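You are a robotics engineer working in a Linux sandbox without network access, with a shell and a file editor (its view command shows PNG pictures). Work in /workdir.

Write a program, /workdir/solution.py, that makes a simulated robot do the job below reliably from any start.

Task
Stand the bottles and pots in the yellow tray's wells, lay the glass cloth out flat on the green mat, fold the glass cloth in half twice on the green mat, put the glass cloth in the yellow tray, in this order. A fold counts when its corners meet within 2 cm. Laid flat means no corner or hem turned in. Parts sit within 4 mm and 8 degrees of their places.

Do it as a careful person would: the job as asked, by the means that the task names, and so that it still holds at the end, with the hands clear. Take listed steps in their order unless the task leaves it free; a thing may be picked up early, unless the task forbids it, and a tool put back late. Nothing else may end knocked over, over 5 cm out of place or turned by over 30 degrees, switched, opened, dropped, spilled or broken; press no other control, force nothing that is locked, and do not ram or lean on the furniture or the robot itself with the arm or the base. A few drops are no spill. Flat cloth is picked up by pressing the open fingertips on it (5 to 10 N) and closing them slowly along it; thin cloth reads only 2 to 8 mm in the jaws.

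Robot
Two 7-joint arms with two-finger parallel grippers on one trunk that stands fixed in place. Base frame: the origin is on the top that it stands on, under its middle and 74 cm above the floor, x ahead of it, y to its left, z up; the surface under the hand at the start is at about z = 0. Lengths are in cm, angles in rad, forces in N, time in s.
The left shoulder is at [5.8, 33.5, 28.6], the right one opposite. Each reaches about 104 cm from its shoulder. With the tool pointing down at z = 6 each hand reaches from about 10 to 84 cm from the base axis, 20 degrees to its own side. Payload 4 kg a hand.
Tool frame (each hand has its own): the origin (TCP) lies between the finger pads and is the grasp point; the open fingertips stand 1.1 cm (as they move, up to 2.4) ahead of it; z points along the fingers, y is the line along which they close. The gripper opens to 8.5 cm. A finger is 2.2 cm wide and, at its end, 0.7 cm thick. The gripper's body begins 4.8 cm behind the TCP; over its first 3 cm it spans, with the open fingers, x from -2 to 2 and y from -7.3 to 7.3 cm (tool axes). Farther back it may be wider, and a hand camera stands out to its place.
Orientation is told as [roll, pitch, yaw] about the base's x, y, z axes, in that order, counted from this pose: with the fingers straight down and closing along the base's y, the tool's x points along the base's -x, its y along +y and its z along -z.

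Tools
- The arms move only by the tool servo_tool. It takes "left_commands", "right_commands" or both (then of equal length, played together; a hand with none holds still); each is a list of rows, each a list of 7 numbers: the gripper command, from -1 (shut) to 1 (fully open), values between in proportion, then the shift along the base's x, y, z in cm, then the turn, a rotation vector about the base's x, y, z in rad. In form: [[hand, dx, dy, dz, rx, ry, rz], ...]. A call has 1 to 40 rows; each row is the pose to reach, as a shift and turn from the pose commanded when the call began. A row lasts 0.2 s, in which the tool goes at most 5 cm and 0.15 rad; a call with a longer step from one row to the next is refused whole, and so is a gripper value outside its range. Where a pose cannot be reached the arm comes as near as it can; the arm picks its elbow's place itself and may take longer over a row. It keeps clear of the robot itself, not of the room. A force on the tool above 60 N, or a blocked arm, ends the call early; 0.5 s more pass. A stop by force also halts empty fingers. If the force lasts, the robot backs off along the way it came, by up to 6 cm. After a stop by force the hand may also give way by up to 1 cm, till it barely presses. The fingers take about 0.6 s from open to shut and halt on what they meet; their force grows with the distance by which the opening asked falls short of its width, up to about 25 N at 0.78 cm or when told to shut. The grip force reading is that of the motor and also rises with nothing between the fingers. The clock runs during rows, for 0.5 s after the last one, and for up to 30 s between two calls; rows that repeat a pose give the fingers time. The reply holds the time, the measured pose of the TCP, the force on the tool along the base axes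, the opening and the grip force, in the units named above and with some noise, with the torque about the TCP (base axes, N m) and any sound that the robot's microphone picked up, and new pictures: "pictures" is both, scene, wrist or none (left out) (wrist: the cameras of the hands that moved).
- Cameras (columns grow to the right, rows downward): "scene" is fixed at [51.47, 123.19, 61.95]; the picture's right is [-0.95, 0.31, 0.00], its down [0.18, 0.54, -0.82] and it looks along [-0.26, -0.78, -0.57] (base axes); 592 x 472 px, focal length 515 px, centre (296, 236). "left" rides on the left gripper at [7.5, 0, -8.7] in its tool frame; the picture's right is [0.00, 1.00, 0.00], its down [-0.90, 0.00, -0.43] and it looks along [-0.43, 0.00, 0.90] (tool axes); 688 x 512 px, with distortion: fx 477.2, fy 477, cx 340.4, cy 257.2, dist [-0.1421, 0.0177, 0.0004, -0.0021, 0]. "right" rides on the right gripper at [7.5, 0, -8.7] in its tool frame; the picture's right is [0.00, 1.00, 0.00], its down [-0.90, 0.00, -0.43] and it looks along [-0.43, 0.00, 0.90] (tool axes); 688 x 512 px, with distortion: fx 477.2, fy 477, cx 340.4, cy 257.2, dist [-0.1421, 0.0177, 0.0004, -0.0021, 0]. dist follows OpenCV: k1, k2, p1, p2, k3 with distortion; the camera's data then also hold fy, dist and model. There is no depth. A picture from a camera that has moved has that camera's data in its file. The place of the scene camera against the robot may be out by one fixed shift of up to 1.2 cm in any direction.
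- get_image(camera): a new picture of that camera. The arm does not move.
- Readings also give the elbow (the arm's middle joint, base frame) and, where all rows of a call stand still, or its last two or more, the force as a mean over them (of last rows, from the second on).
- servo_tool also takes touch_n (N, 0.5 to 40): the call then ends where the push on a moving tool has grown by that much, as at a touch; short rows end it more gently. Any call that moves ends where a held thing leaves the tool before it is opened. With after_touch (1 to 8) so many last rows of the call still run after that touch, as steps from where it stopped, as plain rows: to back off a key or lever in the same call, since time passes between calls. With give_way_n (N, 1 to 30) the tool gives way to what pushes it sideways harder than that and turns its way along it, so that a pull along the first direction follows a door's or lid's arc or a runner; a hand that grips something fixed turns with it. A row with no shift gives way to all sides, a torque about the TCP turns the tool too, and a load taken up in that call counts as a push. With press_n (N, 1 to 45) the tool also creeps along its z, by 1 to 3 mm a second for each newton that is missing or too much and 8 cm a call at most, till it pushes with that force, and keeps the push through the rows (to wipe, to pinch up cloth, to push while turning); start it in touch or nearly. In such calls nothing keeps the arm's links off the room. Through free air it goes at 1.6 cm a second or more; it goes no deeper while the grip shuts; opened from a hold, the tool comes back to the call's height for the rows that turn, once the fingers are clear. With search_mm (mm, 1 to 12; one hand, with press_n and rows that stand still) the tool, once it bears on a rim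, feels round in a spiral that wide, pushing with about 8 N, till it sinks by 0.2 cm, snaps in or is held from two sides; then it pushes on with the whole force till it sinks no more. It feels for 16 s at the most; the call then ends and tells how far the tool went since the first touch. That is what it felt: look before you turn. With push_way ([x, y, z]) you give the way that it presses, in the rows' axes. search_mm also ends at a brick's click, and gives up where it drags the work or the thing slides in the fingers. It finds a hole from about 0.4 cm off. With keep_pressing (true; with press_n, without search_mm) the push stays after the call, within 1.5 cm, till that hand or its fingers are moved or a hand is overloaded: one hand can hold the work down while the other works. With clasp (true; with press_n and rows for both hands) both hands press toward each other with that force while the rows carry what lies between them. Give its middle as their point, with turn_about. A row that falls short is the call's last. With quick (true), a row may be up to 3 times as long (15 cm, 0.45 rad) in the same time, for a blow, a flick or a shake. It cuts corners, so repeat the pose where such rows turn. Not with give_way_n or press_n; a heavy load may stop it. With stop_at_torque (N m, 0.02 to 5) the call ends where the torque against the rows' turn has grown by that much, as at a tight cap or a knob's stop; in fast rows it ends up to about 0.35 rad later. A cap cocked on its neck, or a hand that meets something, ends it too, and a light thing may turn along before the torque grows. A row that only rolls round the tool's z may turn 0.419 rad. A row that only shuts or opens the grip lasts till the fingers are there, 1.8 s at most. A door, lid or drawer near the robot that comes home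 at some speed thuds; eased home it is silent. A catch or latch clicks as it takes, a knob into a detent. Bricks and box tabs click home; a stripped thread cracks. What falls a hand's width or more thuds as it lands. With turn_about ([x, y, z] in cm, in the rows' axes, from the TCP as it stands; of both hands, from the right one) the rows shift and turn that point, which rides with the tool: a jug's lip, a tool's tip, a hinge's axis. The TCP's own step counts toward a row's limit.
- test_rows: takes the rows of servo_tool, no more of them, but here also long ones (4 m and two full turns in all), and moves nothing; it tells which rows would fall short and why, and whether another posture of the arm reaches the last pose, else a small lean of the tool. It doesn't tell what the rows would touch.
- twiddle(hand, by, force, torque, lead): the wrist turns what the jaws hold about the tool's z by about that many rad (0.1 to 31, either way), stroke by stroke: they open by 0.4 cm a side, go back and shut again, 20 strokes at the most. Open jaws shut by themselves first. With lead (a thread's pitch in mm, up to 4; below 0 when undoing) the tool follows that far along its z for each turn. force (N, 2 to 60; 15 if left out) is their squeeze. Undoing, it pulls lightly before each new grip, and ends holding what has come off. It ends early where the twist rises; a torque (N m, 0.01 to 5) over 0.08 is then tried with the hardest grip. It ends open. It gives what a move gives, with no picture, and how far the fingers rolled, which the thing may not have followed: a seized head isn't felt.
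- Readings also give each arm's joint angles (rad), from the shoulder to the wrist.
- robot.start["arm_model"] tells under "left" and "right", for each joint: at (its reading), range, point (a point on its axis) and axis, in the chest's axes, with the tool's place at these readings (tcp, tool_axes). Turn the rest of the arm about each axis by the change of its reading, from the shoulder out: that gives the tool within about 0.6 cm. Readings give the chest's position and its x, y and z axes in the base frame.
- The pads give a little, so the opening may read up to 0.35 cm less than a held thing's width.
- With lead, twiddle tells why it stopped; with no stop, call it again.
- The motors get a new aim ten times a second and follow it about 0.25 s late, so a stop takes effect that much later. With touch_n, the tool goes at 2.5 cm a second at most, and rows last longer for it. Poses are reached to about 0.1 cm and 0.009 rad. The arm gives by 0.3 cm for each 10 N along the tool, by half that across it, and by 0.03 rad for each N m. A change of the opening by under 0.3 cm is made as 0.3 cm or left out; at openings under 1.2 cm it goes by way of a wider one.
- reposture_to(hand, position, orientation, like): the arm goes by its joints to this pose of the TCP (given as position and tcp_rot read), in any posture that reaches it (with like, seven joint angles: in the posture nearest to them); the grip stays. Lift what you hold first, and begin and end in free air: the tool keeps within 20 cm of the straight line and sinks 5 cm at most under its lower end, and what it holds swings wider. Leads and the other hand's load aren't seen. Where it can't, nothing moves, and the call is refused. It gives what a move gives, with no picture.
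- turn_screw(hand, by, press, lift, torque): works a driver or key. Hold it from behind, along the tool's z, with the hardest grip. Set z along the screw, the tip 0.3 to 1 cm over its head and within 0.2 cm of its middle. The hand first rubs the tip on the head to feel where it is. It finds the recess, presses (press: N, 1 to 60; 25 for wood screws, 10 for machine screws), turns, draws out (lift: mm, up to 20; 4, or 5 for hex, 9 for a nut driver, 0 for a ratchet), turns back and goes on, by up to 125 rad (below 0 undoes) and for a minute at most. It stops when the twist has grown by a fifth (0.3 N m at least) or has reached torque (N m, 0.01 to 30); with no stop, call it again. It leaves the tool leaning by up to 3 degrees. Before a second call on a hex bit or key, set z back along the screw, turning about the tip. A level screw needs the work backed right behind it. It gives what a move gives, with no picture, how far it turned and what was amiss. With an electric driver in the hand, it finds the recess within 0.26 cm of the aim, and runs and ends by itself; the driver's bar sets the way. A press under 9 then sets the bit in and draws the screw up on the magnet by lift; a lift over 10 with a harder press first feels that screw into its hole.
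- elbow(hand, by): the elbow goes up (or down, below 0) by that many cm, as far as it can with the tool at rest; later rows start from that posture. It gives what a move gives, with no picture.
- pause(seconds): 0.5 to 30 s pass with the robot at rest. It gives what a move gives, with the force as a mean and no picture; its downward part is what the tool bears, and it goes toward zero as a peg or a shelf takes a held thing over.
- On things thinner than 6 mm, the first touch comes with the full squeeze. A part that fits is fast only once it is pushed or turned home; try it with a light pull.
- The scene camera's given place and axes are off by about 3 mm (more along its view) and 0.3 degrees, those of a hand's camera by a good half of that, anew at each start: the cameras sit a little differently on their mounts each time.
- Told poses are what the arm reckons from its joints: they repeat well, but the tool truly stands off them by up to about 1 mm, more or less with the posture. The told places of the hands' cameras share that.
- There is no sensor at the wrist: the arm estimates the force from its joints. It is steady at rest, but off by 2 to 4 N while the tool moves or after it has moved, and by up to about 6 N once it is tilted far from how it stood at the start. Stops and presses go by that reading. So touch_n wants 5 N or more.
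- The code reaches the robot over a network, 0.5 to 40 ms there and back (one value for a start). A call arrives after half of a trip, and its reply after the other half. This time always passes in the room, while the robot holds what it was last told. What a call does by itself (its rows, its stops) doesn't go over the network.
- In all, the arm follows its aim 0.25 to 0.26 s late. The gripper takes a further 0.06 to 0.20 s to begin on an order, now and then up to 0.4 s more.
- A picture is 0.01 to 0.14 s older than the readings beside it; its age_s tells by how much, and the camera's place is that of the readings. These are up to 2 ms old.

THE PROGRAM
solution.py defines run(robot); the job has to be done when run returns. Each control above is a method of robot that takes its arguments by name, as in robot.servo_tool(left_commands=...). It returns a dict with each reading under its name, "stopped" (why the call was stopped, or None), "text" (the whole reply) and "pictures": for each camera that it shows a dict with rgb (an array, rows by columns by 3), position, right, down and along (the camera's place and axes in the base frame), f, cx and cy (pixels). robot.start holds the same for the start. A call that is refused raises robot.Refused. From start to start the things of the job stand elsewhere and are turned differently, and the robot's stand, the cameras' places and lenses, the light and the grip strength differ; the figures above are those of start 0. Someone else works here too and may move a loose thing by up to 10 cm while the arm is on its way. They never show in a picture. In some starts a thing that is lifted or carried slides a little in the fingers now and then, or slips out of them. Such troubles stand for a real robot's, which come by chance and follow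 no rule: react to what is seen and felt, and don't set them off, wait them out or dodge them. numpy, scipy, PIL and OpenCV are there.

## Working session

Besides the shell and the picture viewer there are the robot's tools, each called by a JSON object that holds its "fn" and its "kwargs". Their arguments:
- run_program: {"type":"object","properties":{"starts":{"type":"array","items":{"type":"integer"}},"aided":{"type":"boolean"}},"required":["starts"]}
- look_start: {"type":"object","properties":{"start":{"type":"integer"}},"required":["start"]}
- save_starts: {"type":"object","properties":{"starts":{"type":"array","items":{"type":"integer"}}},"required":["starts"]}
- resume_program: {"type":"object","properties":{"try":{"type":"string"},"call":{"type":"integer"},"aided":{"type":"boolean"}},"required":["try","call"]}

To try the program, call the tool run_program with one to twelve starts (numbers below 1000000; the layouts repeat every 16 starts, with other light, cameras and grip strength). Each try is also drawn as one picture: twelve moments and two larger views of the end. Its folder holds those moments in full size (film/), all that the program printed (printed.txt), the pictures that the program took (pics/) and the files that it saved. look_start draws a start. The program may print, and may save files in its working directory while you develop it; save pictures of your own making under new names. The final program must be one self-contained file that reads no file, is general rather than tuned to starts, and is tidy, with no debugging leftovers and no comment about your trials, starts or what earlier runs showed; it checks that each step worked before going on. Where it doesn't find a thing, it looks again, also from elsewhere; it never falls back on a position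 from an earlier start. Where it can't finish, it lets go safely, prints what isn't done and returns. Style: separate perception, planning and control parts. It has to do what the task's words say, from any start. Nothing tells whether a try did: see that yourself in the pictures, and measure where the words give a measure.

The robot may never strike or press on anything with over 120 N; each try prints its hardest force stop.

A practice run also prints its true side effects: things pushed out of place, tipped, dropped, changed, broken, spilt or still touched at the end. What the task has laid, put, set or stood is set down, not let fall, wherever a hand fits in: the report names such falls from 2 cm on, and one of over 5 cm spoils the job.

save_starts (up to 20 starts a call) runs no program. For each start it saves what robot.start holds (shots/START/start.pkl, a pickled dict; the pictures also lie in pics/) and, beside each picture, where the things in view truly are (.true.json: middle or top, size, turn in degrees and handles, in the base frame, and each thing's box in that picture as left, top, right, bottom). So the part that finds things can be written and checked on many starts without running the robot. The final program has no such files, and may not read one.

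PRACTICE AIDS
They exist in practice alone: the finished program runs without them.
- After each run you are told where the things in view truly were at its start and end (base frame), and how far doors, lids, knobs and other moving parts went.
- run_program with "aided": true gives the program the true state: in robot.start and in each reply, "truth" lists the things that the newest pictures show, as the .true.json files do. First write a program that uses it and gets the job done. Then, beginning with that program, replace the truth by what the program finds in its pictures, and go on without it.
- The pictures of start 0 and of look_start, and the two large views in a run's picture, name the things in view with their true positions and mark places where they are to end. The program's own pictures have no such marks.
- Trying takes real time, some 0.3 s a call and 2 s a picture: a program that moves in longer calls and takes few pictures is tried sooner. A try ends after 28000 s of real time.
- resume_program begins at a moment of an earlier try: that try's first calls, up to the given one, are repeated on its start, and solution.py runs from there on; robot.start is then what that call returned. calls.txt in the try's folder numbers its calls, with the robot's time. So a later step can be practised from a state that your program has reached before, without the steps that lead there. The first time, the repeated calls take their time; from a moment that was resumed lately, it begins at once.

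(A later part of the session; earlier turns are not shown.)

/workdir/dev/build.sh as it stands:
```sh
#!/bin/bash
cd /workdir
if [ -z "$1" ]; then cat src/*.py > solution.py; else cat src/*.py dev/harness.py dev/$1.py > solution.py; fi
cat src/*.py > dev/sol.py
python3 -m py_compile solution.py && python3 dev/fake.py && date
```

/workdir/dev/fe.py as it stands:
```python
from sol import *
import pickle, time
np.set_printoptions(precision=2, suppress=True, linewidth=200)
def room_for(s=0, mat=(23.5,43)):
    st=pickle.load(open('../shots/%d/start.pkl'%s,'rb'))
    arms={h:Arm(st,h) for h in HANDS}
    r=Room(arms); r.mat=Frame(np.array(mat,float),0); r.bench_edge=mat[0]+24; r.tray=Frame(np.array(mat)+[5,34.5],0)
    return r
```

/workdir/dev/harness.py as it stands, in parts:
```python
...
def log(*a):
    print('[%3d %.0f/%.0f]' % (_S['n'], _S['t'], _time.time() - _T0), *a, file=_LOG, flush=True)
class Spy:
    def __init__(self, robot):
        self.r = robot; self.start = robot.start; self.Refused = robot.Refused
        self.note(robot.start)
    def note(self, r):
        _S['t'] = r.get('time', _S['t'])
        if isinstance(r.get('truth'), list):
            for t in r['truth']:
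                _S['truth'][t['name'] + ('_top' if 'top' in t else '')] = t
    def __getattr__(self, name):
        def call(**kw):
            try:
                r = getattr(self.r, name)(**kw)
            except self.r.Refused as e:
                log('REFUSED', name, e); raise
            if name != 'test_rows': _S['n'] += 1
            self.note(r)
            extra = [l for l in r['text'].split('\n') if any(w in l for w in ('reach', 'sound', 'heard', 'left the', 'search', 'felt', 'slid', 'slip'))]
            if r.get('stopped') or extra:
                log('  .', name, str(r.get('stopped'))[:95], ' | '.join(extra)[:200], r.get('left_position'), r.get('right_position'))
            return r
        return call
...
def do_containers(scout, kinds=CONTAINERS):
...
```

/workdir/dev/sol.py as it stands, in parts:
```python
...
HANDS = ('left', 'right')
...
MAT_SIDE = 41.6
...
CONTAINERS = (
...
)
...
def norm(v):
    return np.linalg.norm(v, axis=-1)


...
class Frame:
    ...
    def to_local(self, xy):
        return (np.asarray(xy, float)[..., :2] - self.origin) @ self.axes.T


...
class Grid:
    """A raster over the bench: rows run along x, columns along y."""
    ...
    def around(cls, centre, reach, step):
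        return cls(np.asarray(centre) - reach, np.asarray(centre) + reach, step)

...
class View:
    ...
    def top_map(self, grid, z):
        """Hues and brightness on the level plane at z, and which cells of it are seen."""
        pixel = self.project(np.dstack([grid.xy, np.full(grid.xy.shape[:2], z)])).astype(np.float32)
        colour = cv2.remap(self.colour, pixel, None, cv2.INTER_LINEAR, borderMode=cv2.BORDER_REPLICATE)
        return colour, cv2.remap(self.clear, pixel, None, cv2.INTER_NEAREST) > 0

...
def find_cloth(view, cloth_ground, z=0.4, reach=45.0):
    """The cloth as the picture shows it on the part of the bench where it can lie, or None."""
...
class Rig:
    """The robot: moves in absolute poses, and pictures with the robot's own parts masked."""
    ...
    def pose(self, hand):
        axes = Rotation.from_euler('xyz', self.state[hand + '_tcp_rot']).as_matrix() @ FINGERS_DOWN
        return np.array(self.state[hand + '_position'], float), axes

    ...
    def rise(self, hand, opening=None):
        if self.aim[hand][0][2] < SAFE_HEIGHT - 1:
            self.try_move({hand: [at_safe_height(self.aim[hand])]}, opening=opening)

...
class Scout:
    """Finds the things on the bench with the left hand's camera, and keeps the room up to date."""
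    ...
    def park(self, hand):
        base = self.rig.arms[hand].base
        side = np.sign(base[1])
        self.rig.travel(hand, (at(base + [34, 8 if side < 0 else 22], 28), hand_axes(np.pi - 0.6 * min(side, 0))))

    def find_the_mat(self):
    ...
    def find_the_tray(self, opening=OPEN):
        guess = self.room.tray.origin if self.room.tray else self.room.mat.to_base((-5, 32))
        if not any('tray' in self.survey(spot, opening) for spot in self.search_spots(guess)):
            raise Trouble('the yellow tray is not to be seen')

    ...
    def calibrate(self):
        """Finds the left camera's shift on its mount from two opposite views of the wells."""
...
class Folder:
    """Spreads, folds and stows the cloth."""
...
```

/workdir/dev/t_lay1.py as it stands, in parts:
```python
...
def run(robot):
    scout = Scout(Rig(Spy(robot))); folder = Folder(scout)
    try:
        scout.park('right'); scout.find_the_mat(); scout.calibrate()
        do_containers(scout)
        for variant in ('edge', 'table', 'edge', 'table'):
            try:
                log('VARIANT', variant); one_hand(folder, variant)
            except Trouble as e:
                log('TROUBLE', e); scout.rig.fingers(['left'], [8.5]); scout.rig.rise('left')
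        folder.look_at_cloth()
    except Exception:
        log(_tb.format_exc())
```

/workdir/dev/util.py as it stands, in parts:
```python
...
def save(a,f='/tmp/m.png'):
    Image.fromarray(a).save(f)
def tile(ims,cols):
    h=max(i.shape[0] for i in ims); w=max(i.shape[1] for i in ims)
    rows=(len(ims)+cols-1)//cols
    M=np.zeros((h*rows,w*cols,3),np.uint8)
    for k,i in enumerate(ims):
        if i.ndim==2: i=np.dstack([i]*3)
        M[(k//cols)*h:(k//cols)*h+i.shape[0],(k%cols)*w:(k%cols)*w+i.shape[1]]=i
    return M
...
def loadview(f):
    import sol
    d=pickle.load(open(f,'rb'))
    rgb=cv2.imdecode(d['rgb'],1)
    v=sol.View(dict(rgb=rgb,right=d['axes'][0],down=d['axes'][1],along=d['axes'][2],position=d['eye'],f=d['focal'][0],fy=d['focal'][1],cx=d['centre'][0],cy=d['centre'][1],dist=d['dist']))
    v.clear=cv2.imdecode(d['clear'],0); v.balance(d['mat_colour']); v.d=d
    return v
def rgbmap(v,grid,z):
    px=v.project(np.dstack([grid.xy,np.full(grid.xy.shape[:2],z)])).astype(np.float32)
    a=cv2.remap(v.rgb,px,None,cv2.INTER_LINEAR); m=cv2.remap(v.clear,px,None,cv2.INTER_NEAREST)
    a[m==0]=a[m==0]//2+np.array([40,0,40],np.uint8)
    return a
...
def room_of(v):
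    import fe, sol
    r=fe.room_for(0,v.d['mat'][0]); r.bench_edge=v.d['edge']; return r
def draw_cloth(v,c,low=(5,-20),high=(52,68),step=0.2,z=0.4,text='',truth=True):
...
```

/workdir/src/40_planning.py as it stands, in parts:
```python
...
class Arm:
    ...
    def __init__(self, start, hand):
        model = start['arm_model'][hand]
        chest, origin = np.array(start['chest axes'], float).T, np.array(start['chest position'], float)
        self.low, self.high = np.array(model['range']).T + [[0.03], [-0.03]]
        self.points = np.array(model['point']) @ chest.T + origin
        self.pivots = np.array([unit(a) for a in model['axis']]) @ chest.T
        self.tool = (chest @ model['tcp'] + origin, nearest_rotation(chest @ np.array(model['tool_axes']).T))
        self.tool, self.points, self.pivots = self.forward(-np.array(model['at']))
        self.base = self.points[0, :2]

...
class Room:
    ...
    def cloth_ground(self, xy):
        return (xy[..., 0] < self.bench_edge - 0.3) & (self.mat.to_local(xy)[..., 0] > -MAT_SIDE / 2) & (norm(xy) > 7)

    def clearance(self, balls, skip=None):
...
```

```bash
cd /workdir && python3 - <<'E'
p='src/40_planning.py'; s=open(p).read()
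s=s.replace("""        return (xy[..., 0] < self.bench_edge - 0.3) & (self.mat.to_local(xy)[..., 0] > -MAT_SIDE / 2) & (norm(xy) > 7)
""","""        ahead, aside = np.moveaxis(self.mat.to_local(xy), -1, 0)
        return (xy[..., 0] < self.bench_edge - 0.3) & (ahead > -MAT_SIDE / 2) & (aside < 47) & (norm(xy) > 7)
""")
open(p,'w').write(s)
import pickle
st=pickle.load(open('shots/0/start.pkl','rb'))
p='dev/harness.py'; s=open(p).read()
s=s.replace("        self.note(robot.start)\n","        self.note(robot.start)\n        self.resumed = robot.start.get('time', 0) > 1\n        if 'arm_model' not in self.start: self.start = dict(self.start, arm_model=_ARM)\n")
s=s.replace("class Spy:","_ARM = %r\nclass Spy:"%st['arm_model'])
s+='''def begin(robot, containers=True):
    spy = Spy(robot); scout = Scout(Rig(spy))
    if spy.resumed:
        scout.packed = set(CONTAINERS)
        for h in HANDS: scout.rig.rise(h)
        if scout.rig.pose('right')[0][1] > -20: scout.park('right')
        scout.find_the_mat(); scout.find_the_tray()
    else:
        scout.park('right'); scout.find_the_mat(); scout.calibrate()
        if containers: do_containers(scout)
    log('BEGUN')
    return scout
'''
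open(p,'w').write(s)
p='dev/t_lay1.py'; s=open(p).read()
s=s.replace("""    scout = Scout(Rig(Spy(robot))); folder = Folder(scout)
    try:
        scout.park('right'); scout.find_the_mat(); scout.calibrate()
        do_containers(scout)
""","""    try:
        scout = begin(robot); folder = Folder(scout)
""")
open(p,'w').write(s)
E
dev/build.sh t_lay1; for s in 0 1 2 4 7; do grep "insert (gel" runs/009_start$s/log.txt | cut -c1-60; done; sed -n '1,3p;98,104p' runs/009_start0/calls.txt | cut -c1-150
```

```text
undefined: []
unknown attrs: ['STEP', 'yaw']
unused: []
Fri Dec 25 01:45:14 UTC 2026
[103 208/268] insert (gel coat pot, (4.45, 0.00)) -> True (6
[104 206/238] insert (gel coat pot, (4.46, 0.00)) -> True (6
[115 233/284] insert (gel coat pot, (4.45, 0.00)) -> True (6
[111 216/302] insert (gel coat pot, (4.45, 0.00)) -> True (6
[116 229/300] insert (gel coat pot, (4.45, 0.00)) -> True (6
1 2.2 s servo_tool
2 6.0 s reposture_to
3 8.7 s servo_tool
98 202.2 s get_image
99 203.8 s servo_tool
100 205.9 s servo_tool
101 207.0 s servo_tool
102 208.1 s servo_tool
103 208.1 s get_image
104 209.5 s servo_tool
```

{"fn": "resume_program", "kwargs": {"try": "009_start0", "call": 103, "aided": true}}

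```text
start 0: the program ran to its end; ended at 385 s after 76 calls; force stops 0; side effects: none; picture: runs/010_start0/film.png
truly, at the start (base frame, cm): resin bottle middle [4.3, 13.6, 4.1], turned 131.0 degrees; hardener bottle middle [0.7, 56.9, 3.3], turned 13.0 degrees; pigment pot middle [11.6, 15.8, 2.1], turned -127.0 degrees; gel coat pot middle [5.5, 73.2, 2.4], turned -13.0 degrees; glass cloth middle [31.0, 5.8, 2.0], its own corners [[25.6, 0.7, 0.9], [28.2, 13.8, 0.1], [24.0, 10.5, 3.4], [41.3, -0.9, 0.1]], 27% lying open; green mat top [23.5, 43.0, 0.3], turned -90.0 degrees; yellow tray top [32.1, 77.5, 0.4], turned -90.0 degrees; yellow tray middle [28.5, 77.5, 1.2], turned 90.0 degrees; shackle pack middle [28.5, -15.0, 0.8], turned 5.0 degrees
truly, at the end (base frame, cm): resin bottle middle [17.7, 69.6, 4.5], turned -139.0 degrees; hardener bottle middle [17.7, 74.5, 3.7], turned 88.0 degrees; pigment pot middle [17.8, 79.0, 2.5], turned 23.0 degrees; gel coat pot middle [17.8, 84.9, 2.8], turned -28.0 degrees; glass cloth middle [34.7, 29.1, 0.5], its own corners [[32.2, 50.8, 0.4], [24.1, 25.6, 0.4], [44.9, 8.9, 0.1], [25.2, 27.5, 0.7]], 63% lying open; green mat top [23.5, 43.0, 0.3], turned -90.0 degrees; yellow tray top [32.1, 77.5, 0.4], turned -90.0 degrees; brown mailer right inner wall middle [32.0, -26.6, 0.2], turned to 0.0 degrees (shut 90.0, open 0.0); brown mailer right wall top middle [32.0, -30.0, 0.2], turned to 0.0 degrees (shut 90.0, open 0.0); brown mailer right front ear middle [40.4, -34.6, 0.2], turned to -0.0 degrees (shut 90.0, open 0.0); brown mailer right outer wall middle [32.0, -33.5, 0.2], turned to -0.0 degrees (shut 90.0, open 0.0); shackle pack middle [28.5, -15.0, 0.8], turned 5.0 degrees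; brown mailer right back ear middle [23.6, -34.6, 0.2], turned to 0.0 degrees (shut 90.0, open 0.0); brown mailer front wall middle [40.5, -46.0, 0.2], turned to 0.0 degrees (shut 90.0, open 0.0); brown mailer middle [32.0, -46.0, 0.2], turned 90.0 degrees; brown mailer back wall middle [23.4, -46.0, 0.2], turned to -0.0 degrees (shut 90.0, open 0.0)
truly, parts that move: brown mailer right inner wall turns from 90 (shut) to 0 (open) degrees: 0 at the start, 0 to 0 on the way, 0 at the end; brown mailer right wall top turns from 90 (shut) to 0 (open) degrees: 0 at the start, 0 to 0 on the way, 0 at the end; brown mailer right front ear turns from 90 (shut) to 0 (open) degrees: -0 at the start, -0 to -0 on the way, -0 at the end; brown mailer right outer wall turns from 90 (shut) to 0 (open) degrees: -0 at the start, -0 to -0 on the way, -0 at the end; brown mailer right back ear turns from 90 (shut) to 0 (open) degrees: 0 at the start, 0 to 0 on the way, 0 at the end; brown mailer back wall turns from 90 (shut) to 0 (open) degrees: -0 at the start, -0 to -0 on the way, -0 at the end; brown mailer right lid wing turns from 90 (shut) to 0 (open) degrees: 0 at the start, 0 to 0 on the way, 0 at the end; brown mailer lid turns from 90 (shut) to 0 (open) degrees: -0 at the start, -0 to -0 on the way, -0 at the end
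```

{"fn": "resume_program", "kwargs": {"try": "009_start1", "call": 104, "aided": true}}

```text
start 1: the program ran to its end; ended at 272 s after 39 calls; force stops 0; side effects: none; picture: runs/011_start1/film.png
truly, at the start (base frame, cm): resin bottle middle [14.8, 6.8, 4.1], turned -178.0 degrees; hardener bottle middle [5.7, 73.2, 3.3], turned -74.0 degrees; pigment pot middle [15.4, 0.3, 2.1], turned -79.0 degrees; gel coat pot middle [3.6, 65.6, 2.4], turned -173.0 degrees; glass cloth middle [33.6, 1.9, 2.0], its own corners [[30.5, -3.0, 1.8], [30.4, 8.2, 1.0], [27.1, 5.4, 2.8], [44.3, -7.6, 0.2]], 25% lying open; green mat top [23.5, 38.0, 0.3], turned -90.0 degrees; yellow tray top [32.1, 72.5, 0.4], turned -90.0 degrees; yellow tray middle [28.5, 72.5, 1.2], turned 90.0 degrees; shackle pack middle [28.5, -20.0, 0.8], turned 5.0 degrees
truly, at the end (base frame, cm): resin bottle middle [17.7, 64.6, 4.5], turned -27.0 degrees; hardener bottle middle [17.8, 69.5, 3.7], turned -93.0 degrees; pigment pot middle [17.7, 73.9, 2.5], turned 64.0 degrees; gel coat pot middle [17.7, 79.9, 2.8], turned 172.0 degrees; glass cloth middle [35.9, 4.3, -0.2], its own corners [[36.9, -15.8, 0.1], [47.7, 6.7, -9.9], [42.9, 10.6, 0.1], [15.7, 4.2, 0.8]], 72% lying open; green mat top [23.5, 38.0, 0.3], turned -90.0 degrees; yellow tray top [32.1, 72.4, 0.4], turned -90.0 degrees; brown mailer right inner wall middle [32.0, -31.6, 0.2], turned to 0.0 degrees (shut 90.0, open 0.0); shackle pack middle [28.5, -20.0, 0.8], turned 5.0 degrees; brown mailer right wall top middle [32.0, -35.0, 0.2], turned to 0.0 degrees (shut 90.0, open 0.0); brown mailer right front ear middle [40.4, -39.6, 0.2], turned to -0.0 degrees (shut 90.0, open 0.0); brown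 mailer right outer wall middle [32.0, -38.5, 0.2], turned to -0.0 degrees (shut 90.0, open 0.0); brown mailer right back ear middle [23.6, -39.6, 0.2], turned to 0.0 degrees (shut 90.0, open 0.0); brown mailer front wall middle [40.5, -51.0, 0.2], turned to 0.0 degrees (shut 90.0, open 0.0); brown mailer middle [32.0, -51.0, 0.2], turned 90.0 degrees; brown mailer right lid wing middle [15.0, -40.5, 0.2], turned to 0.0 degrees (shut 90.0, open 0.0)
truly, parts that move: brown mailer right inner wall turns from 90 (shut) to 0 (open) degrees: 0 at the start, 0 to 0 on the way, 0 at the end; brown mailer right wall top turns from 90 (shut) to 0 (open) degrees: 0 at the start, 0 to 0 on the way, 0 at the end; brown mailer right front ear turns from 90 (shut) to 0 (open) degrees: -0 at the start, -0 to -0 on the way, -0 at the end; brown mailer right outer wall turns from 90 (shut) to 0 (open) degrees: -0 at the start, -0 to -0 on the way, -0 at the end; brown mailer right back ear turns from 90 (shut) to 0 (open) degrees: 0 at the start, 0 to 0 on the way, 0 at the end; brown mailer front wall turns from 90 (shut) to 0 (open) degrees: 0 at the start, 0 to 0 on the way, 0 at the end; brown mailer right lid wing turns from 90 (shut) to 0 (open) degrees: 0 at the start, 0 to 0 on the way, 0 at the end
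```

{"fn": "resume_program", "kwargs": {"try": "009_start4", "call": 111, "aided": true}}

```text
start 4: the program ran to its end; ended at 392 s after 79 calls; force stops 0; side effects: none; picture: runs/012_start4/film.png
truly, at the start (base frame, cm): resin bottle middle [20.3, 8.0, 4.1], turned -17.0 degrees; hardener bottle middle [9.9, 84.8, 3.3], turned 24.0 degrees; pigment pot middle [14.9, 17.2, 2.1], turned -111.0 degrees; gel coat pot middle [1.2, 88.1, 2.4], turned 87.0 degrees; glass cloth middle [31.0, 4.6, 1.5], its own corners [[25.4, -1.8, 1.3], [23.1, 9.2, 0.1], [27.2, 10.6, 0.8], [48.0, -1.9, 0.0]], 41% lying open; green mat top [23.5, 43.0, 0.3], turned -90.0 degrees; yellow tray top [32.1, 77.5, 0.4], turned -90.0 degrees; shackle pack middle [28.5, -15.0, 0.8], turned 5.0 degrees; yellow tray middle [28.5, 77.5, 1.2], turned 90.0 degrees; brown mailer right inner wall middle [32.0, -26.6, 0.2], turned to 0.0 degrees (shut 90.0, open 0.0)
truly, at the end (base frame, cm): resin bottle middle [18.3, 69.7, 4.5], turned 118.0 degrees; hardener bottle middle [18.3, 74.6, 3.7], turned 67.0 degrees; pigment pot middle [18.4, 79.1, 2.5], turned 37.0 degrees; gel coat pot middle [18.4, 84.9, 2.8], turned 72.0 degrees; glass cloth middle [31.5, 32.8, 1.3], its own corners [[44.9, 27.3, 0.4], [24.7, 19.9, 0.4], [33.1, 22.4, 0.4], [35.3, 47.2, 0.9]], 40% lying open; green mat top [23.5, 43.0, 0.3], turned -90.0 degrees; yellow tray top [32.7, 77.4, 0.4], turned -90.0 degrees; brown mailer right inner wall middle [32.0, -26.6, 0.2], turned to 0.0 degrees (shut 90.0, open 0.0); brown mailer right wall top middle [32.0, -30.0, 0.2], turned to 0.0 degrees (shut 90.0, open 0.0); brown mailer right front ear middle [40.4, -34.6, 0.2], turned to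 -0.0 degrees (shut 90.0, open 0.0); brown mailer right outer wall middle [32.0, -33.5, 0.2], turned to -0.0 degrees (shut 90.0, open 0.0); shackle pack middle [28.5, -15.0, 0.8], turned 5.0 degrees; brown mailer right back ear middle [23.6, -34.6, 0.2], turned to 0.0 degrees (shut 90.0, open 0.0); brown mailer front wall middle [40.5, -46.0, 0.2], turned to 0.0 degrees (shut 90.0, open 0.0); brown mailer middle [32.0, -46.0, 0.2], turned 90.0 degrees; brown mailer back wall middle [23.4, -46.0, 0.2], turned to -0.0 degrees (shut 90.0, open 0.0)
truly, parts that move: brown mailer right inner wall turns from 90 (shut) to 0 (open) degrees: 0 at the start, 0 to 0 on the way, 0 at the end; brown mailer right front ear turns from 90 (shut) to 0 (open) degrees: -0 at the start, -0 to -0 on the way, -0 at the end; brown mailer right outer wall turns from 90 (shut) to 0 (open) degrees: -0 at the start, -0 to -0 on the way, -0 at the end; brown mailer right back ear turns from 90 (shut) to 0 (open) degrees: 0 at the start, 0 to 0 on the way, 0 at the end; brown mailer front wall turns from 90 (shut) to 0 (open) degrees: 0 at the start, 0 to 0 on the way, 0 at the end; brown mailer back wall turns from 90 (shut) to 0 (open) degrees: -0 at the start, -0 to -0 on the way, -0 at the end; brown mailer right lid wing turns from 90 (shut) to 0 (open) degrees: 0 at the start, 0 to 0 on the way, 0 at the end; brown mailer right wall top turns from 90 (shut) to 0 (open) degrees: 0 at the start, 0 to 0 on the way, 0 at the end
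```

```bash
cd /workdir; cat > dev/show.py <<'E'
"""show.py cols step runs... : top maps of every look_at_cloth in the runs"""
from util import *
from fe import *
import sys,re
cols,step=int(sys.argv[1]),float(sys.argv[2]); ims=[]
for pat in sys.argv[3:]:
  sel=None
  if ':' in pat: pat,sel=pat.split(':'); sel=slice(*[int(a) if a else None for a in sel.split(',')])
  for run in sorted(glob.glob('/workdir/runs/'+pat)):
    ks=re.findall(r"look_at_cloth .*\('v(\d+)'",open(run+'/log.txt').read())
    row=[]
    for k in ks[sel or slice(None)]:
        v=loadview(run+'/v%03d.pkl'%int(k)); r=room_of(v); c=find_cloth(v,r.cloth_ground)
        cy=c.centre[1] if c else 20
        row.append(draw_cloth(v,c,(3,cy-30),(52,cy+30),step,text='%s v%s y%.0f'%(run.split('/')[-1].replace('_start','/'),k,cy)))
    ims+=row
    if sel is None: ims+=[np.zeros((5,5,3),np.uint8)]*(-len(row)%cols)
save(tile(ims,cols))
E
for r in 010_start0 011_start1 012_start4; do echo $r; sed -n '/BEGUN/,$p' runs/$r/log.txt | cut -c1-210 | sed 's/array//g; s/np.float64//g' | grep -v "^    \|follow True"; done; cd dev; python3 show.py 5 0.19 '010*' '011*' '012*'
```

```text
010_start0
[  6 220/170] BEGUN
[  6 220/170] VARIANT edge
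[  9 229/177] look_at_cloth () -> cloth ('v3', 264, [], (0.27, [[25.6, 0.7, 0.9], [28.2, 13.8, 0.1], [24.0, 10.5, 3.4], [41.3, -0.9, 0.1]]))
[ 15 248/218] pinch (left, [23.75  9.48  0.  ], (1.47, 0.00)) -> None (0.77, ([23.73,  9.52,  2.7 ]), [-2.1, 1.0, 6.4])
[ 22 268/265] VARIANT table
[ 27 276/272] look_at_cloth () -> cloth ('v4', 490, [([43.49, 18.36]), ([13.23, 14.11])], (0.52, [[32.7, 21.8, 0.1], [13.2, 14.1, 0.1], [43.3, 18.5, 0.1], [49.3, 1.8, -3.8]]))
[ 33 288/283] pinch (left, [42.69 17.34  0.  ], (-3.80, 0.00)) -> None (0.07, ([42.78, 17.31,  2.52]), [-3.0, -0.5, 6.5])
[ 35 292/291]   . servo_tool stopped in row 9 (left hand): the held thing left the tool; the commanded pose is now the measu stopped in row 9 (left hand): the held thing left the tool; the commanded pose is now
[ 35 292/291] TROUBLE a hand did not get there (stopped in row 9 (left hand): the held thing left the tool; the commanded pose is now the measured one)
[ 36 293/292] VARIANT edge
[ 38 295/295] look_at_cloth () -> cloth ('v5', 461, [([19.09, 18.01])], (0.5, [[33.7, 22.0, 0.3], [18.9, 18.1, 0.1], [36.0, 18.6, 0.5], [48.3, 3.1, -4.7]]))
[ 43 307/308] pinch (left, [19.8  16.92  0.  ], (-2.57, -0.45)) -> None (0.17, ([19.77, 16.86,  2.63]), [1.0, 1.1, 6.0])
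[ 50 330/352] VARIANT table
[ 57 340/361] look_at_cloth () -> cloth ('v7', 932, [([ 34.08, -13.77]), ([34.94, 28.68])], (0.88, [[34.8, 28.6, 0.4], [17.2, 7.5, 1.2], [33.9, -13.6, 0.1], [48.1, 7.0, -9.4]]))
[ 62 352/375] pinch (left, [35.02 27.39  0.3 ], (-3.08, 0.00)) -> None (0.17, ([35.07, 27.35,  2.8 ]), [-0.9, -0.4, 6.9])
[ 76 385/431] look_at_cloth () -> cloth ('v9', 616, [([45.02,  8.82]), ([32.04, 50.78])], (0.63, [[32.2, 50.8, 0.4], [24.1, 25.6, 0.4], [44.9, 8.9, 0.1], [25.2, 27.5, 0.7]]))
011_start1
[  6 217/174] BEGUN
[  6 217/174] VARIANT edge
[  9 225/183] look_at_cloth () -> cloth ('v3', 245, [([44.35, -8.19])], (0.25, [[30.5, -3.0, 1.8], [30.4, 8.2, 1.0], [27.1, 5.4, 2.8], [44.3, -7.6, 0.2]]))
[ 15 240/207] pinch (left, [43.35 -7.36  0.  ], (0.88, 0.00)) -> None (0.12, ([43.39, -7.46,  2.56]), [-2.3, 0.8, 5.9])
[ 22 256/286] VARIANT table
[ 27 264/298] look_at_cloth () -> cloth ('v4', 760, [], (0.72, [[36.9, -15.8, 0.1], [47.7, 6.7, -9.9], [42.9, 10.6, 0.1], [15.7, 4.2, 0.8]]))
[ 27 264/300] REFUSED reposture_to it found no way there; nothing moved
[ 27 264/300] TROUBLE the left arm found no way (it found no way there; nothing moved)
[ 28 266/300] VARIANT edge
[ 30 266/303] look_at_cloth () -> cloth ('v5', 757, [], (0.72, [[36.9, -15.8, 0.1], [47.7, 6.7, -9.9], [42.9, 10.6, 0.1], [15.7, 4.2, 0.8]]))
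[ 30 266/304] REFUSED reposture_to it found no way there; nothing moved
[ 30 266/304] TROUBLE the left arm found no way (it found no way there; nothing moved)
[ 31 268/305] VARIANT table
[ 33 269/307] look_at_cloth () -> cloth ('v6', 759, [], (0.72, [[36.9, -15.8, 0.1], [47.7, 6.7, -9.9], [42.9, 10.6, 0.1], [15.7, 4.2, 0.8]]))
[ 33 269/309] REFUSED reposture_to it found no way there; nothing moved
[ 33 269/309] TROUBLE the left arm found no way (it found no way there; nothing moved)
[ 36 272/312] look_at_cloth () -> cloth ('v7', 774, [], (0.72, [[36.9, -15.8, 0.1], [47.7, 6.7, -9.9], [42.9, 10.6, 0.1], [15.7, 4.2, 0.8]]))
012_start4
[  6 226/269] BEGUN
[  6 226/269] VARIANT edge
[  9 235/277] look_at_cloth () -> cloth ('v3', 409, [([25.74, 14.94])], (0.41, [[25.4, -1.8, 1.3], [23.3, 9.4, 0.1], [27.2, 10.6, 0.8], [48.0, -1.9, 0.0]]))
[ 15 250/301] pinch (left, [26.83 14.24  0.  ], (1.00, 0.00)) -> None (0.2, ([26.9 , 14.16,  2.6 ]), [1.6, -2.2, 6.8])
[ 22 271/393] VARIANT table
[ 27 279/403] look_at_cloth () -> cloth ('v4', 353, [([42.31, 21.89])], (0.41, [[51.2, 1.3, -5.2], [40.9, 15.8, 0.1], [18.3, 5.6, 0.1], [43.6, 17.8, 1.4]]))
[ 32 291/430] pinch (left, [41.89 20.66  0.  ], (-3.47, 0.00)) -> None (0.0, ([41.9 , 20.51,  2.57]), [0.6, -1.5, 7.2])
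[ 39 308/459] VARIANT edge
[ 44 315/474] look_at_cloth () -> cloth ('v5', 363, [], (0.42, [[50.9, 1.0, -5.3], [41.0, 16.6, 0.1], [18.3, 5.6, 0.1], [43.9, 18.5, 0.5]]))
[ 50 331/508] pinch (left, [17.83 10.54  0.  ], (1.15, 0.00)) -> None (0.24, ([17.76, 10.54,  2.7 ]), [1.1, 1.3, 5.1])
[ 57 348/596] VARIANT table
[ 62 355/607] look_at_cloth () -> cloth ('v6', 382, [([37.98, 24.18])], (0.42, [[51.8, 1.9, 0.1], [41.7, 9.8, 0.1], [15.3, 4.2, 1.2], [39.9, 19.7, 0.7]]))
[ 67 367/636] pinch (left, [37.67 22.92  0.3 ], (-3.39, 0.00)) -> None (0.2, ([37.73, 22.83,  2.91]), [0.9, -0.1, 6.7])
[ 79 392/720] look_at_cloth () -> cloth ('v7', 406, [([24.9 , 20.01]), ([45.28, 27.24]), ([20.48, 26.8 ])], (0.4, [[44.9, 27.3, 0.4], [24.7, 19.9, 0.4], [33.1, 22.4, 0.4], [35.3, 47.2, 0.9]]))
```

View /tmp/m.png

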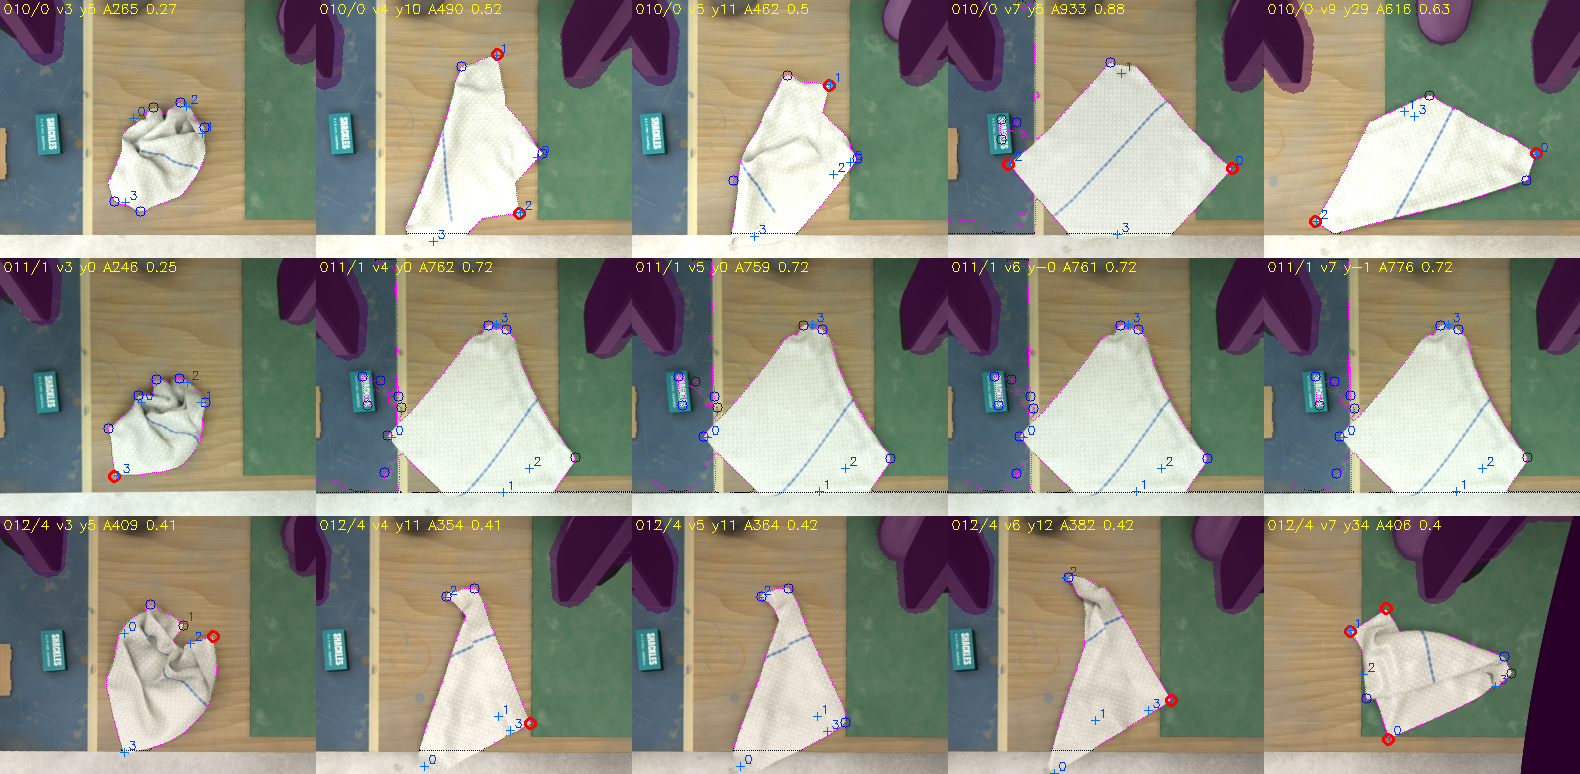

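```bash
cd /workdir/dev; python3 - <<'E'
from util import *
from fe import *
def crop(run,k,c,r=11,step=0.055):
    v=loadview('../runs/%s/v%03d.pkl'%(run,k)); g=Grid.around(c,r,step); a=rgbmap(v,g,0.3).astype(float)
    return np.clip((a-60)*1.3,0,255).astype(np.uint8)[:400,:400]
ims=[crop('010_start0',7,(22,7)),crop('010_start0',7,(34,-10)),crop('011_start1',4,(22,5)),crop('011_start1',4,(38,17)),
     crop('010_start0',9,(36,14)),crop('010_start0',9,(32,42)),crop('012_start4',4,(38,15)),crop('012_start4',7,(28,24))]
save(tile(ims,4))
v=loadview('../runs/010_start0/v007.pkl')
for name,c in dict(cloth=(30,5),cloth2=(34,-11),blue=(20,-14),blue2=(42,-14),tape=(20,-7.3),wood=(15,20),floor=(52,10)).items():
    col,_=v.top_map(Grid.around(c,0.4 if name in('tape','cloth2') else 3,0.1),0.1); col=col.reshape(-1,3); print(name,np.percentile(col,[3,50,97],axis=0).T.ravel())
E
```

```text
cloth [0.21 0.3  0.3  0.19 0.19 0.32 0.43 0.62 0.66]
cloth2 [0.3  0.3  0.3  0.19 0.19 0.2  0.63 0.65 0.68]
blue [ 0.07  0.09  0.11  0.35  0.38  0.39 -0.26 -0.21 -0.15]
blue2 [ 0.08  0.09  0.16  0.31  0.37  0.38 -0.14 -0.1  -0.01]
tape [ 0.37  0.39  0.43 -0.05 -0.03 -0.02  0.19  0.4   0.46]
wood [-0.03  0.4   0.44 -0.06 -0.    0.02 -0.11  0.15  0.18]
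floor [0.32 0.32 0.33 0.18 0.19 0.2  0.56 0.6  0.63]
```

View /tmp/m.png

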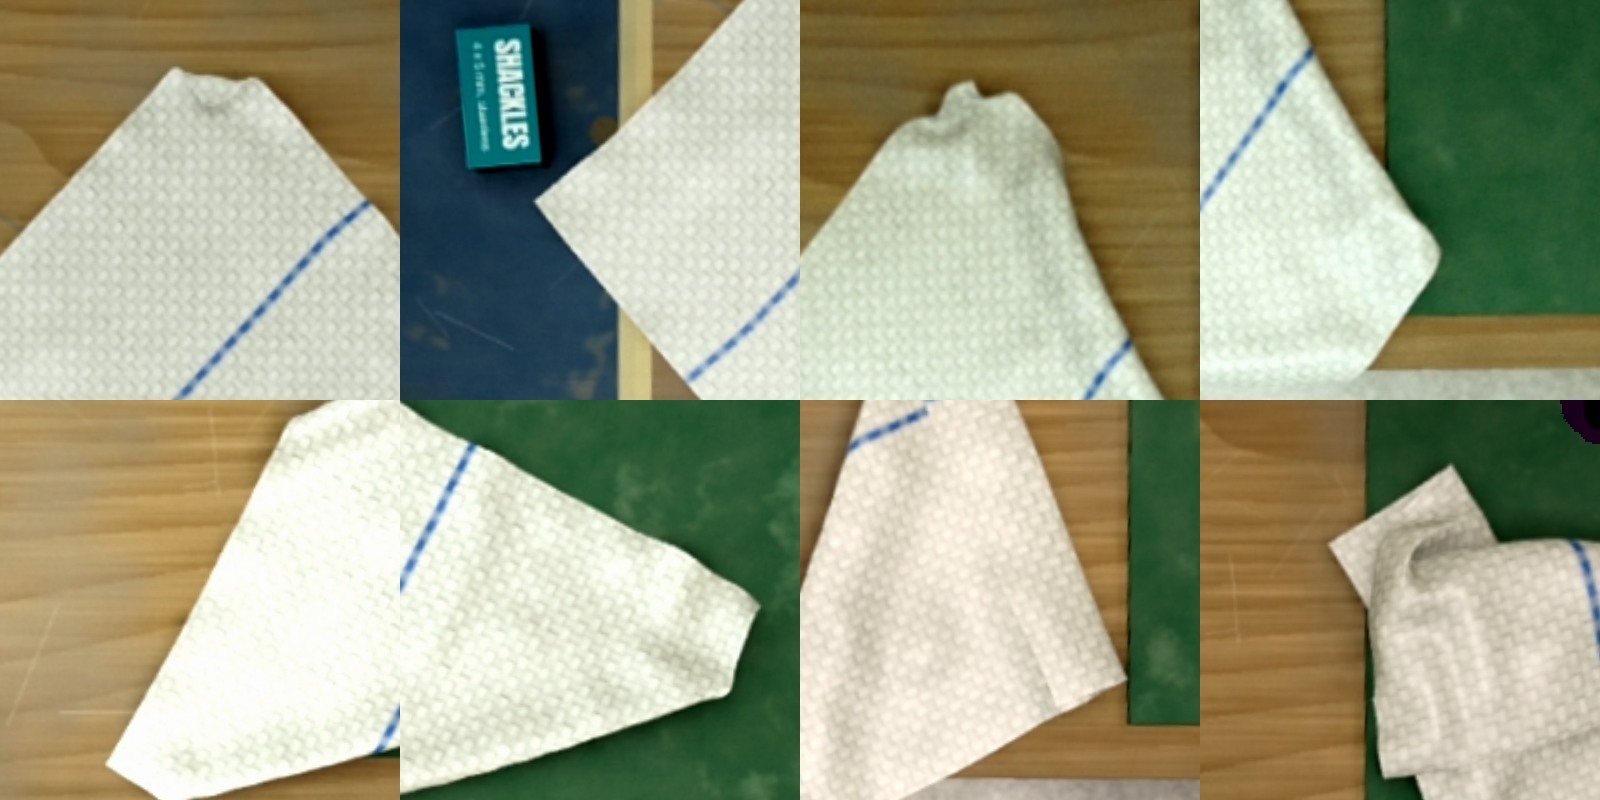

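```bash
cd /workdir; wc -l src/* dev/*; cat src/10_head.py src/20_geometry.py
```

```text
    67 src/10_head.py
   114 src/20_geometry.py
   298 src/30_perception.py
    64 src/35_cloth_perception.py
   291 src/40_planning.py
    53 src/50_cloth_planning.py
   139 src/60_control.py
   210 src/70_job_containers.py
    39 src/80_job_cloth.py
   145 dev/base0.py
     5 dev/build.sh
   125 dev/cloth0.py
    24 dev/e1.py
    39 dev/e2.py
    33 dev/e3.py
    17 dev/e4.py
    26 dev/ev_stand.py
    16 dev/fake.py
     8 dev/fe.py
    96 dev/harness.py
    70 dev/kin0.py
    14 dev/mont.py
    18 dev/show.py
  1275 dev/sol.py
    22 dev/t_bottles.py
    54 dev/t_lay1.py
    48 dev/util.py
    51 dev/view0.py
    46 dev/x0.py
  3407 total
"""Packs the hull repair kit.

The bottles and pots go into the yellow tray's wells; the glass cloth is spread on the green mat,
folded in half twice and laid in the tray.

Parts: the kit's measures, geometry, perception, planning, control, and the job that joins them.
Lengths are in cm, angles in rad, places in the robot's base frame. A pose is (position, axes).
"""
from collections import namedtuple
from dataclasses import dataclass

import cv2
import numpy as np
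from scipy.ndimage import gaussian_filter1d
from scipy.optimize import least_squares
from scipy.spatial.transform import Rotation

# ======================================================================================
# The kit and the hands
# ======================================================================================

HANDS = ('left', 'right')
OPEN = 8.5
CAMERA_MOUNT = np.array([7.5, 0.0, -8.7])
CAMERA_PITCH = np.arctan2(0.43, 0.903)

MAT_SIDE = 41.6
MAT_TOP = 0.3
CLOTH_SIDE = 32.0

# The instruction board leans back behind the mat.
BOARD_WIDTH, BOARD_HEIGHT, BOARD_SLOPE = 42.0, 26.5, 0.94

# The tray's own x runs from its wells toward its recess.
TRAY_SIZE = np.array([28.8, 21.6])
TRAY_TOP = 2.4
TRAY_FLOOR = 0.4
RECESS_AT = np.array([3.6, 0.0])
RECESS_SIDE = 19.6


@dataclass(frozen=True)
class Container:
    name: str
    radius: float        # of the body
    shoulder: float      # height at which the body ends
    cap_radius: float
    height: float
    grip_height: float   # where the pads take it
    grip_width: float
    hue: tuple           # log(red / green) and log(blue / green) of the body, less those of white
    well_at: tuple       # in the tray's own frame
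    well_radius: float


CONTAINERS = (
    Container('resin bottle', 2.1, 6.0, 1.3, 8.2, 4.4, 4.2, (0.74, -1.13), (-10.8, -7.9), 2.25),
    Container('hardener bottle', 1.3, 4.8, 0.9, 6.5, 3.6, 2.6, (1.38, -0.32), (-10.8, -3.0), 1.45),
    Container('pigment pot', 1.6, 3.1, 1.7, 4.1, 3.6, 3.4, (0.52, 0.8), (-10.8, 1.5), 1.75),
    Container('gel coat pot', 2.5, 3.6, 2.6, 4.7, 3.9, 5.2, (-0.45, 0.68), (-10.8, 7.3), 2.65),
)


class Trouble(Exception):
    """A step did not work out; the caller looks again and tries anew."""


# ======================================================================================
# Geometry
# ======================================================================================

X, Y, UP = np.eye(3)
FINGERS_DOWN = np.diag([-1.0, 1.0, -1.0])


def norm(v):
    return np.linalg.norm(v, axis=-1)


def unit(v):
    v = np.asarray(v, float)
    return v / (np.linalg.norm(v) + 1e-12)


def wrap(angle):
    return (angle + np.pi) % (2 * np.pi) - np.pi


def heading(v):
    return np.arctan2(v[1], v[0])


def direction(angle):
    return np.array([np.cos(angle), np.sin(angle)])


def left_of(v):
    return np.array([-v[1], v[0]])


def cross2(a, b):
    return a[..., 0] * b[..., 1] - a[..., 1] * b[..., 0]


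def at(xy, z=0.0):
    return np.array([xy[0], xy[1], z], float)


def turn(axis, angle):
    return Rotation.from_rotvec(unit(axis) * angle).as_matrix()


def turn_between(start, end):
    return Rotation.from_matrix(end @ start.T).as_rotvec()


def nearest_rotation(matrix):
    u, _, vt = np.linalg.svd(matrix)
    return u @ vt


def hand_axes(yaw, lean=0.0):
    """Fingers down, closing across the heading yaw. The camera is on the side opposite to that
    heading; a positive lean swings the fingertips toward the camera's side."""
    return turn(UP, yaw) @ turn(Y, lean) @ FINGERS_DOWN


def fingertip_reach(opening):
    """How far the fingertips stand ahead of the TCP."""
    return 2.4 - 1.3 * (max(opening - 0.9, 0.0) / 7.6) ** 2


def camera_over(xy, height, yaw, slant):
    """The tool's pose from which its camera sees xy in mid picture, slant away from the vertical."""
    axes = hand_axes(yaw, CAMERA_PITCH - slant)
    eye = at(xy - direction(yaw) * height * np.tan(slant), height)
    return eye - axes @ CAMERA_MOUNT, axes


@dataclass
class Frame:
    """A place and a heading on the bench."""
    origin: np.ndarray
    yaw: float

    @property
    def axes(self):
        return np.array([direction(self.yaw), left_of(direction(self.yaw))])

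    def to_base(self, local):
        return self.origin + np.asarray(local, float) @ self.axes

    def to_local(self, xy):
        return (np.asarray(xy, float)[..., :2] - self.origin) @ self.axes.T


def box_distance(local, half):
    """Signed distance from a box with the given half sizes."""
    d = np.abs(local) - half
    return norm(np.maximum(d, 0)) + np.minimum(d.max(-1), 0)


def segment_distance(points, a, b):
    a, b = np.asarray(a, float), np.asarray(b, float)
    t = np.clip((points - a) @ (b - a) / ((b - a) @ (b - a) + 1e-12), 0, 1)
    return norm(points - a - t[..., None] * (b - a))


def fit_line(points):
    """A point on the best line, its direction from first to last point, and the worst misfit."""
    centre = points.mean(0)
    along = np.linalg.svd(points - centre, full_matrices=False)[2][0]
    if along @ (points[-1] - points[0]) < 0:
        along = -along
    return centre, along, np.abs(cross2(points - centre, along)).max()


def lines_meet(p, d, q, e):
    return p + d * cross2(q - p, e) / (cross2(d, e) + 1e-9)
```

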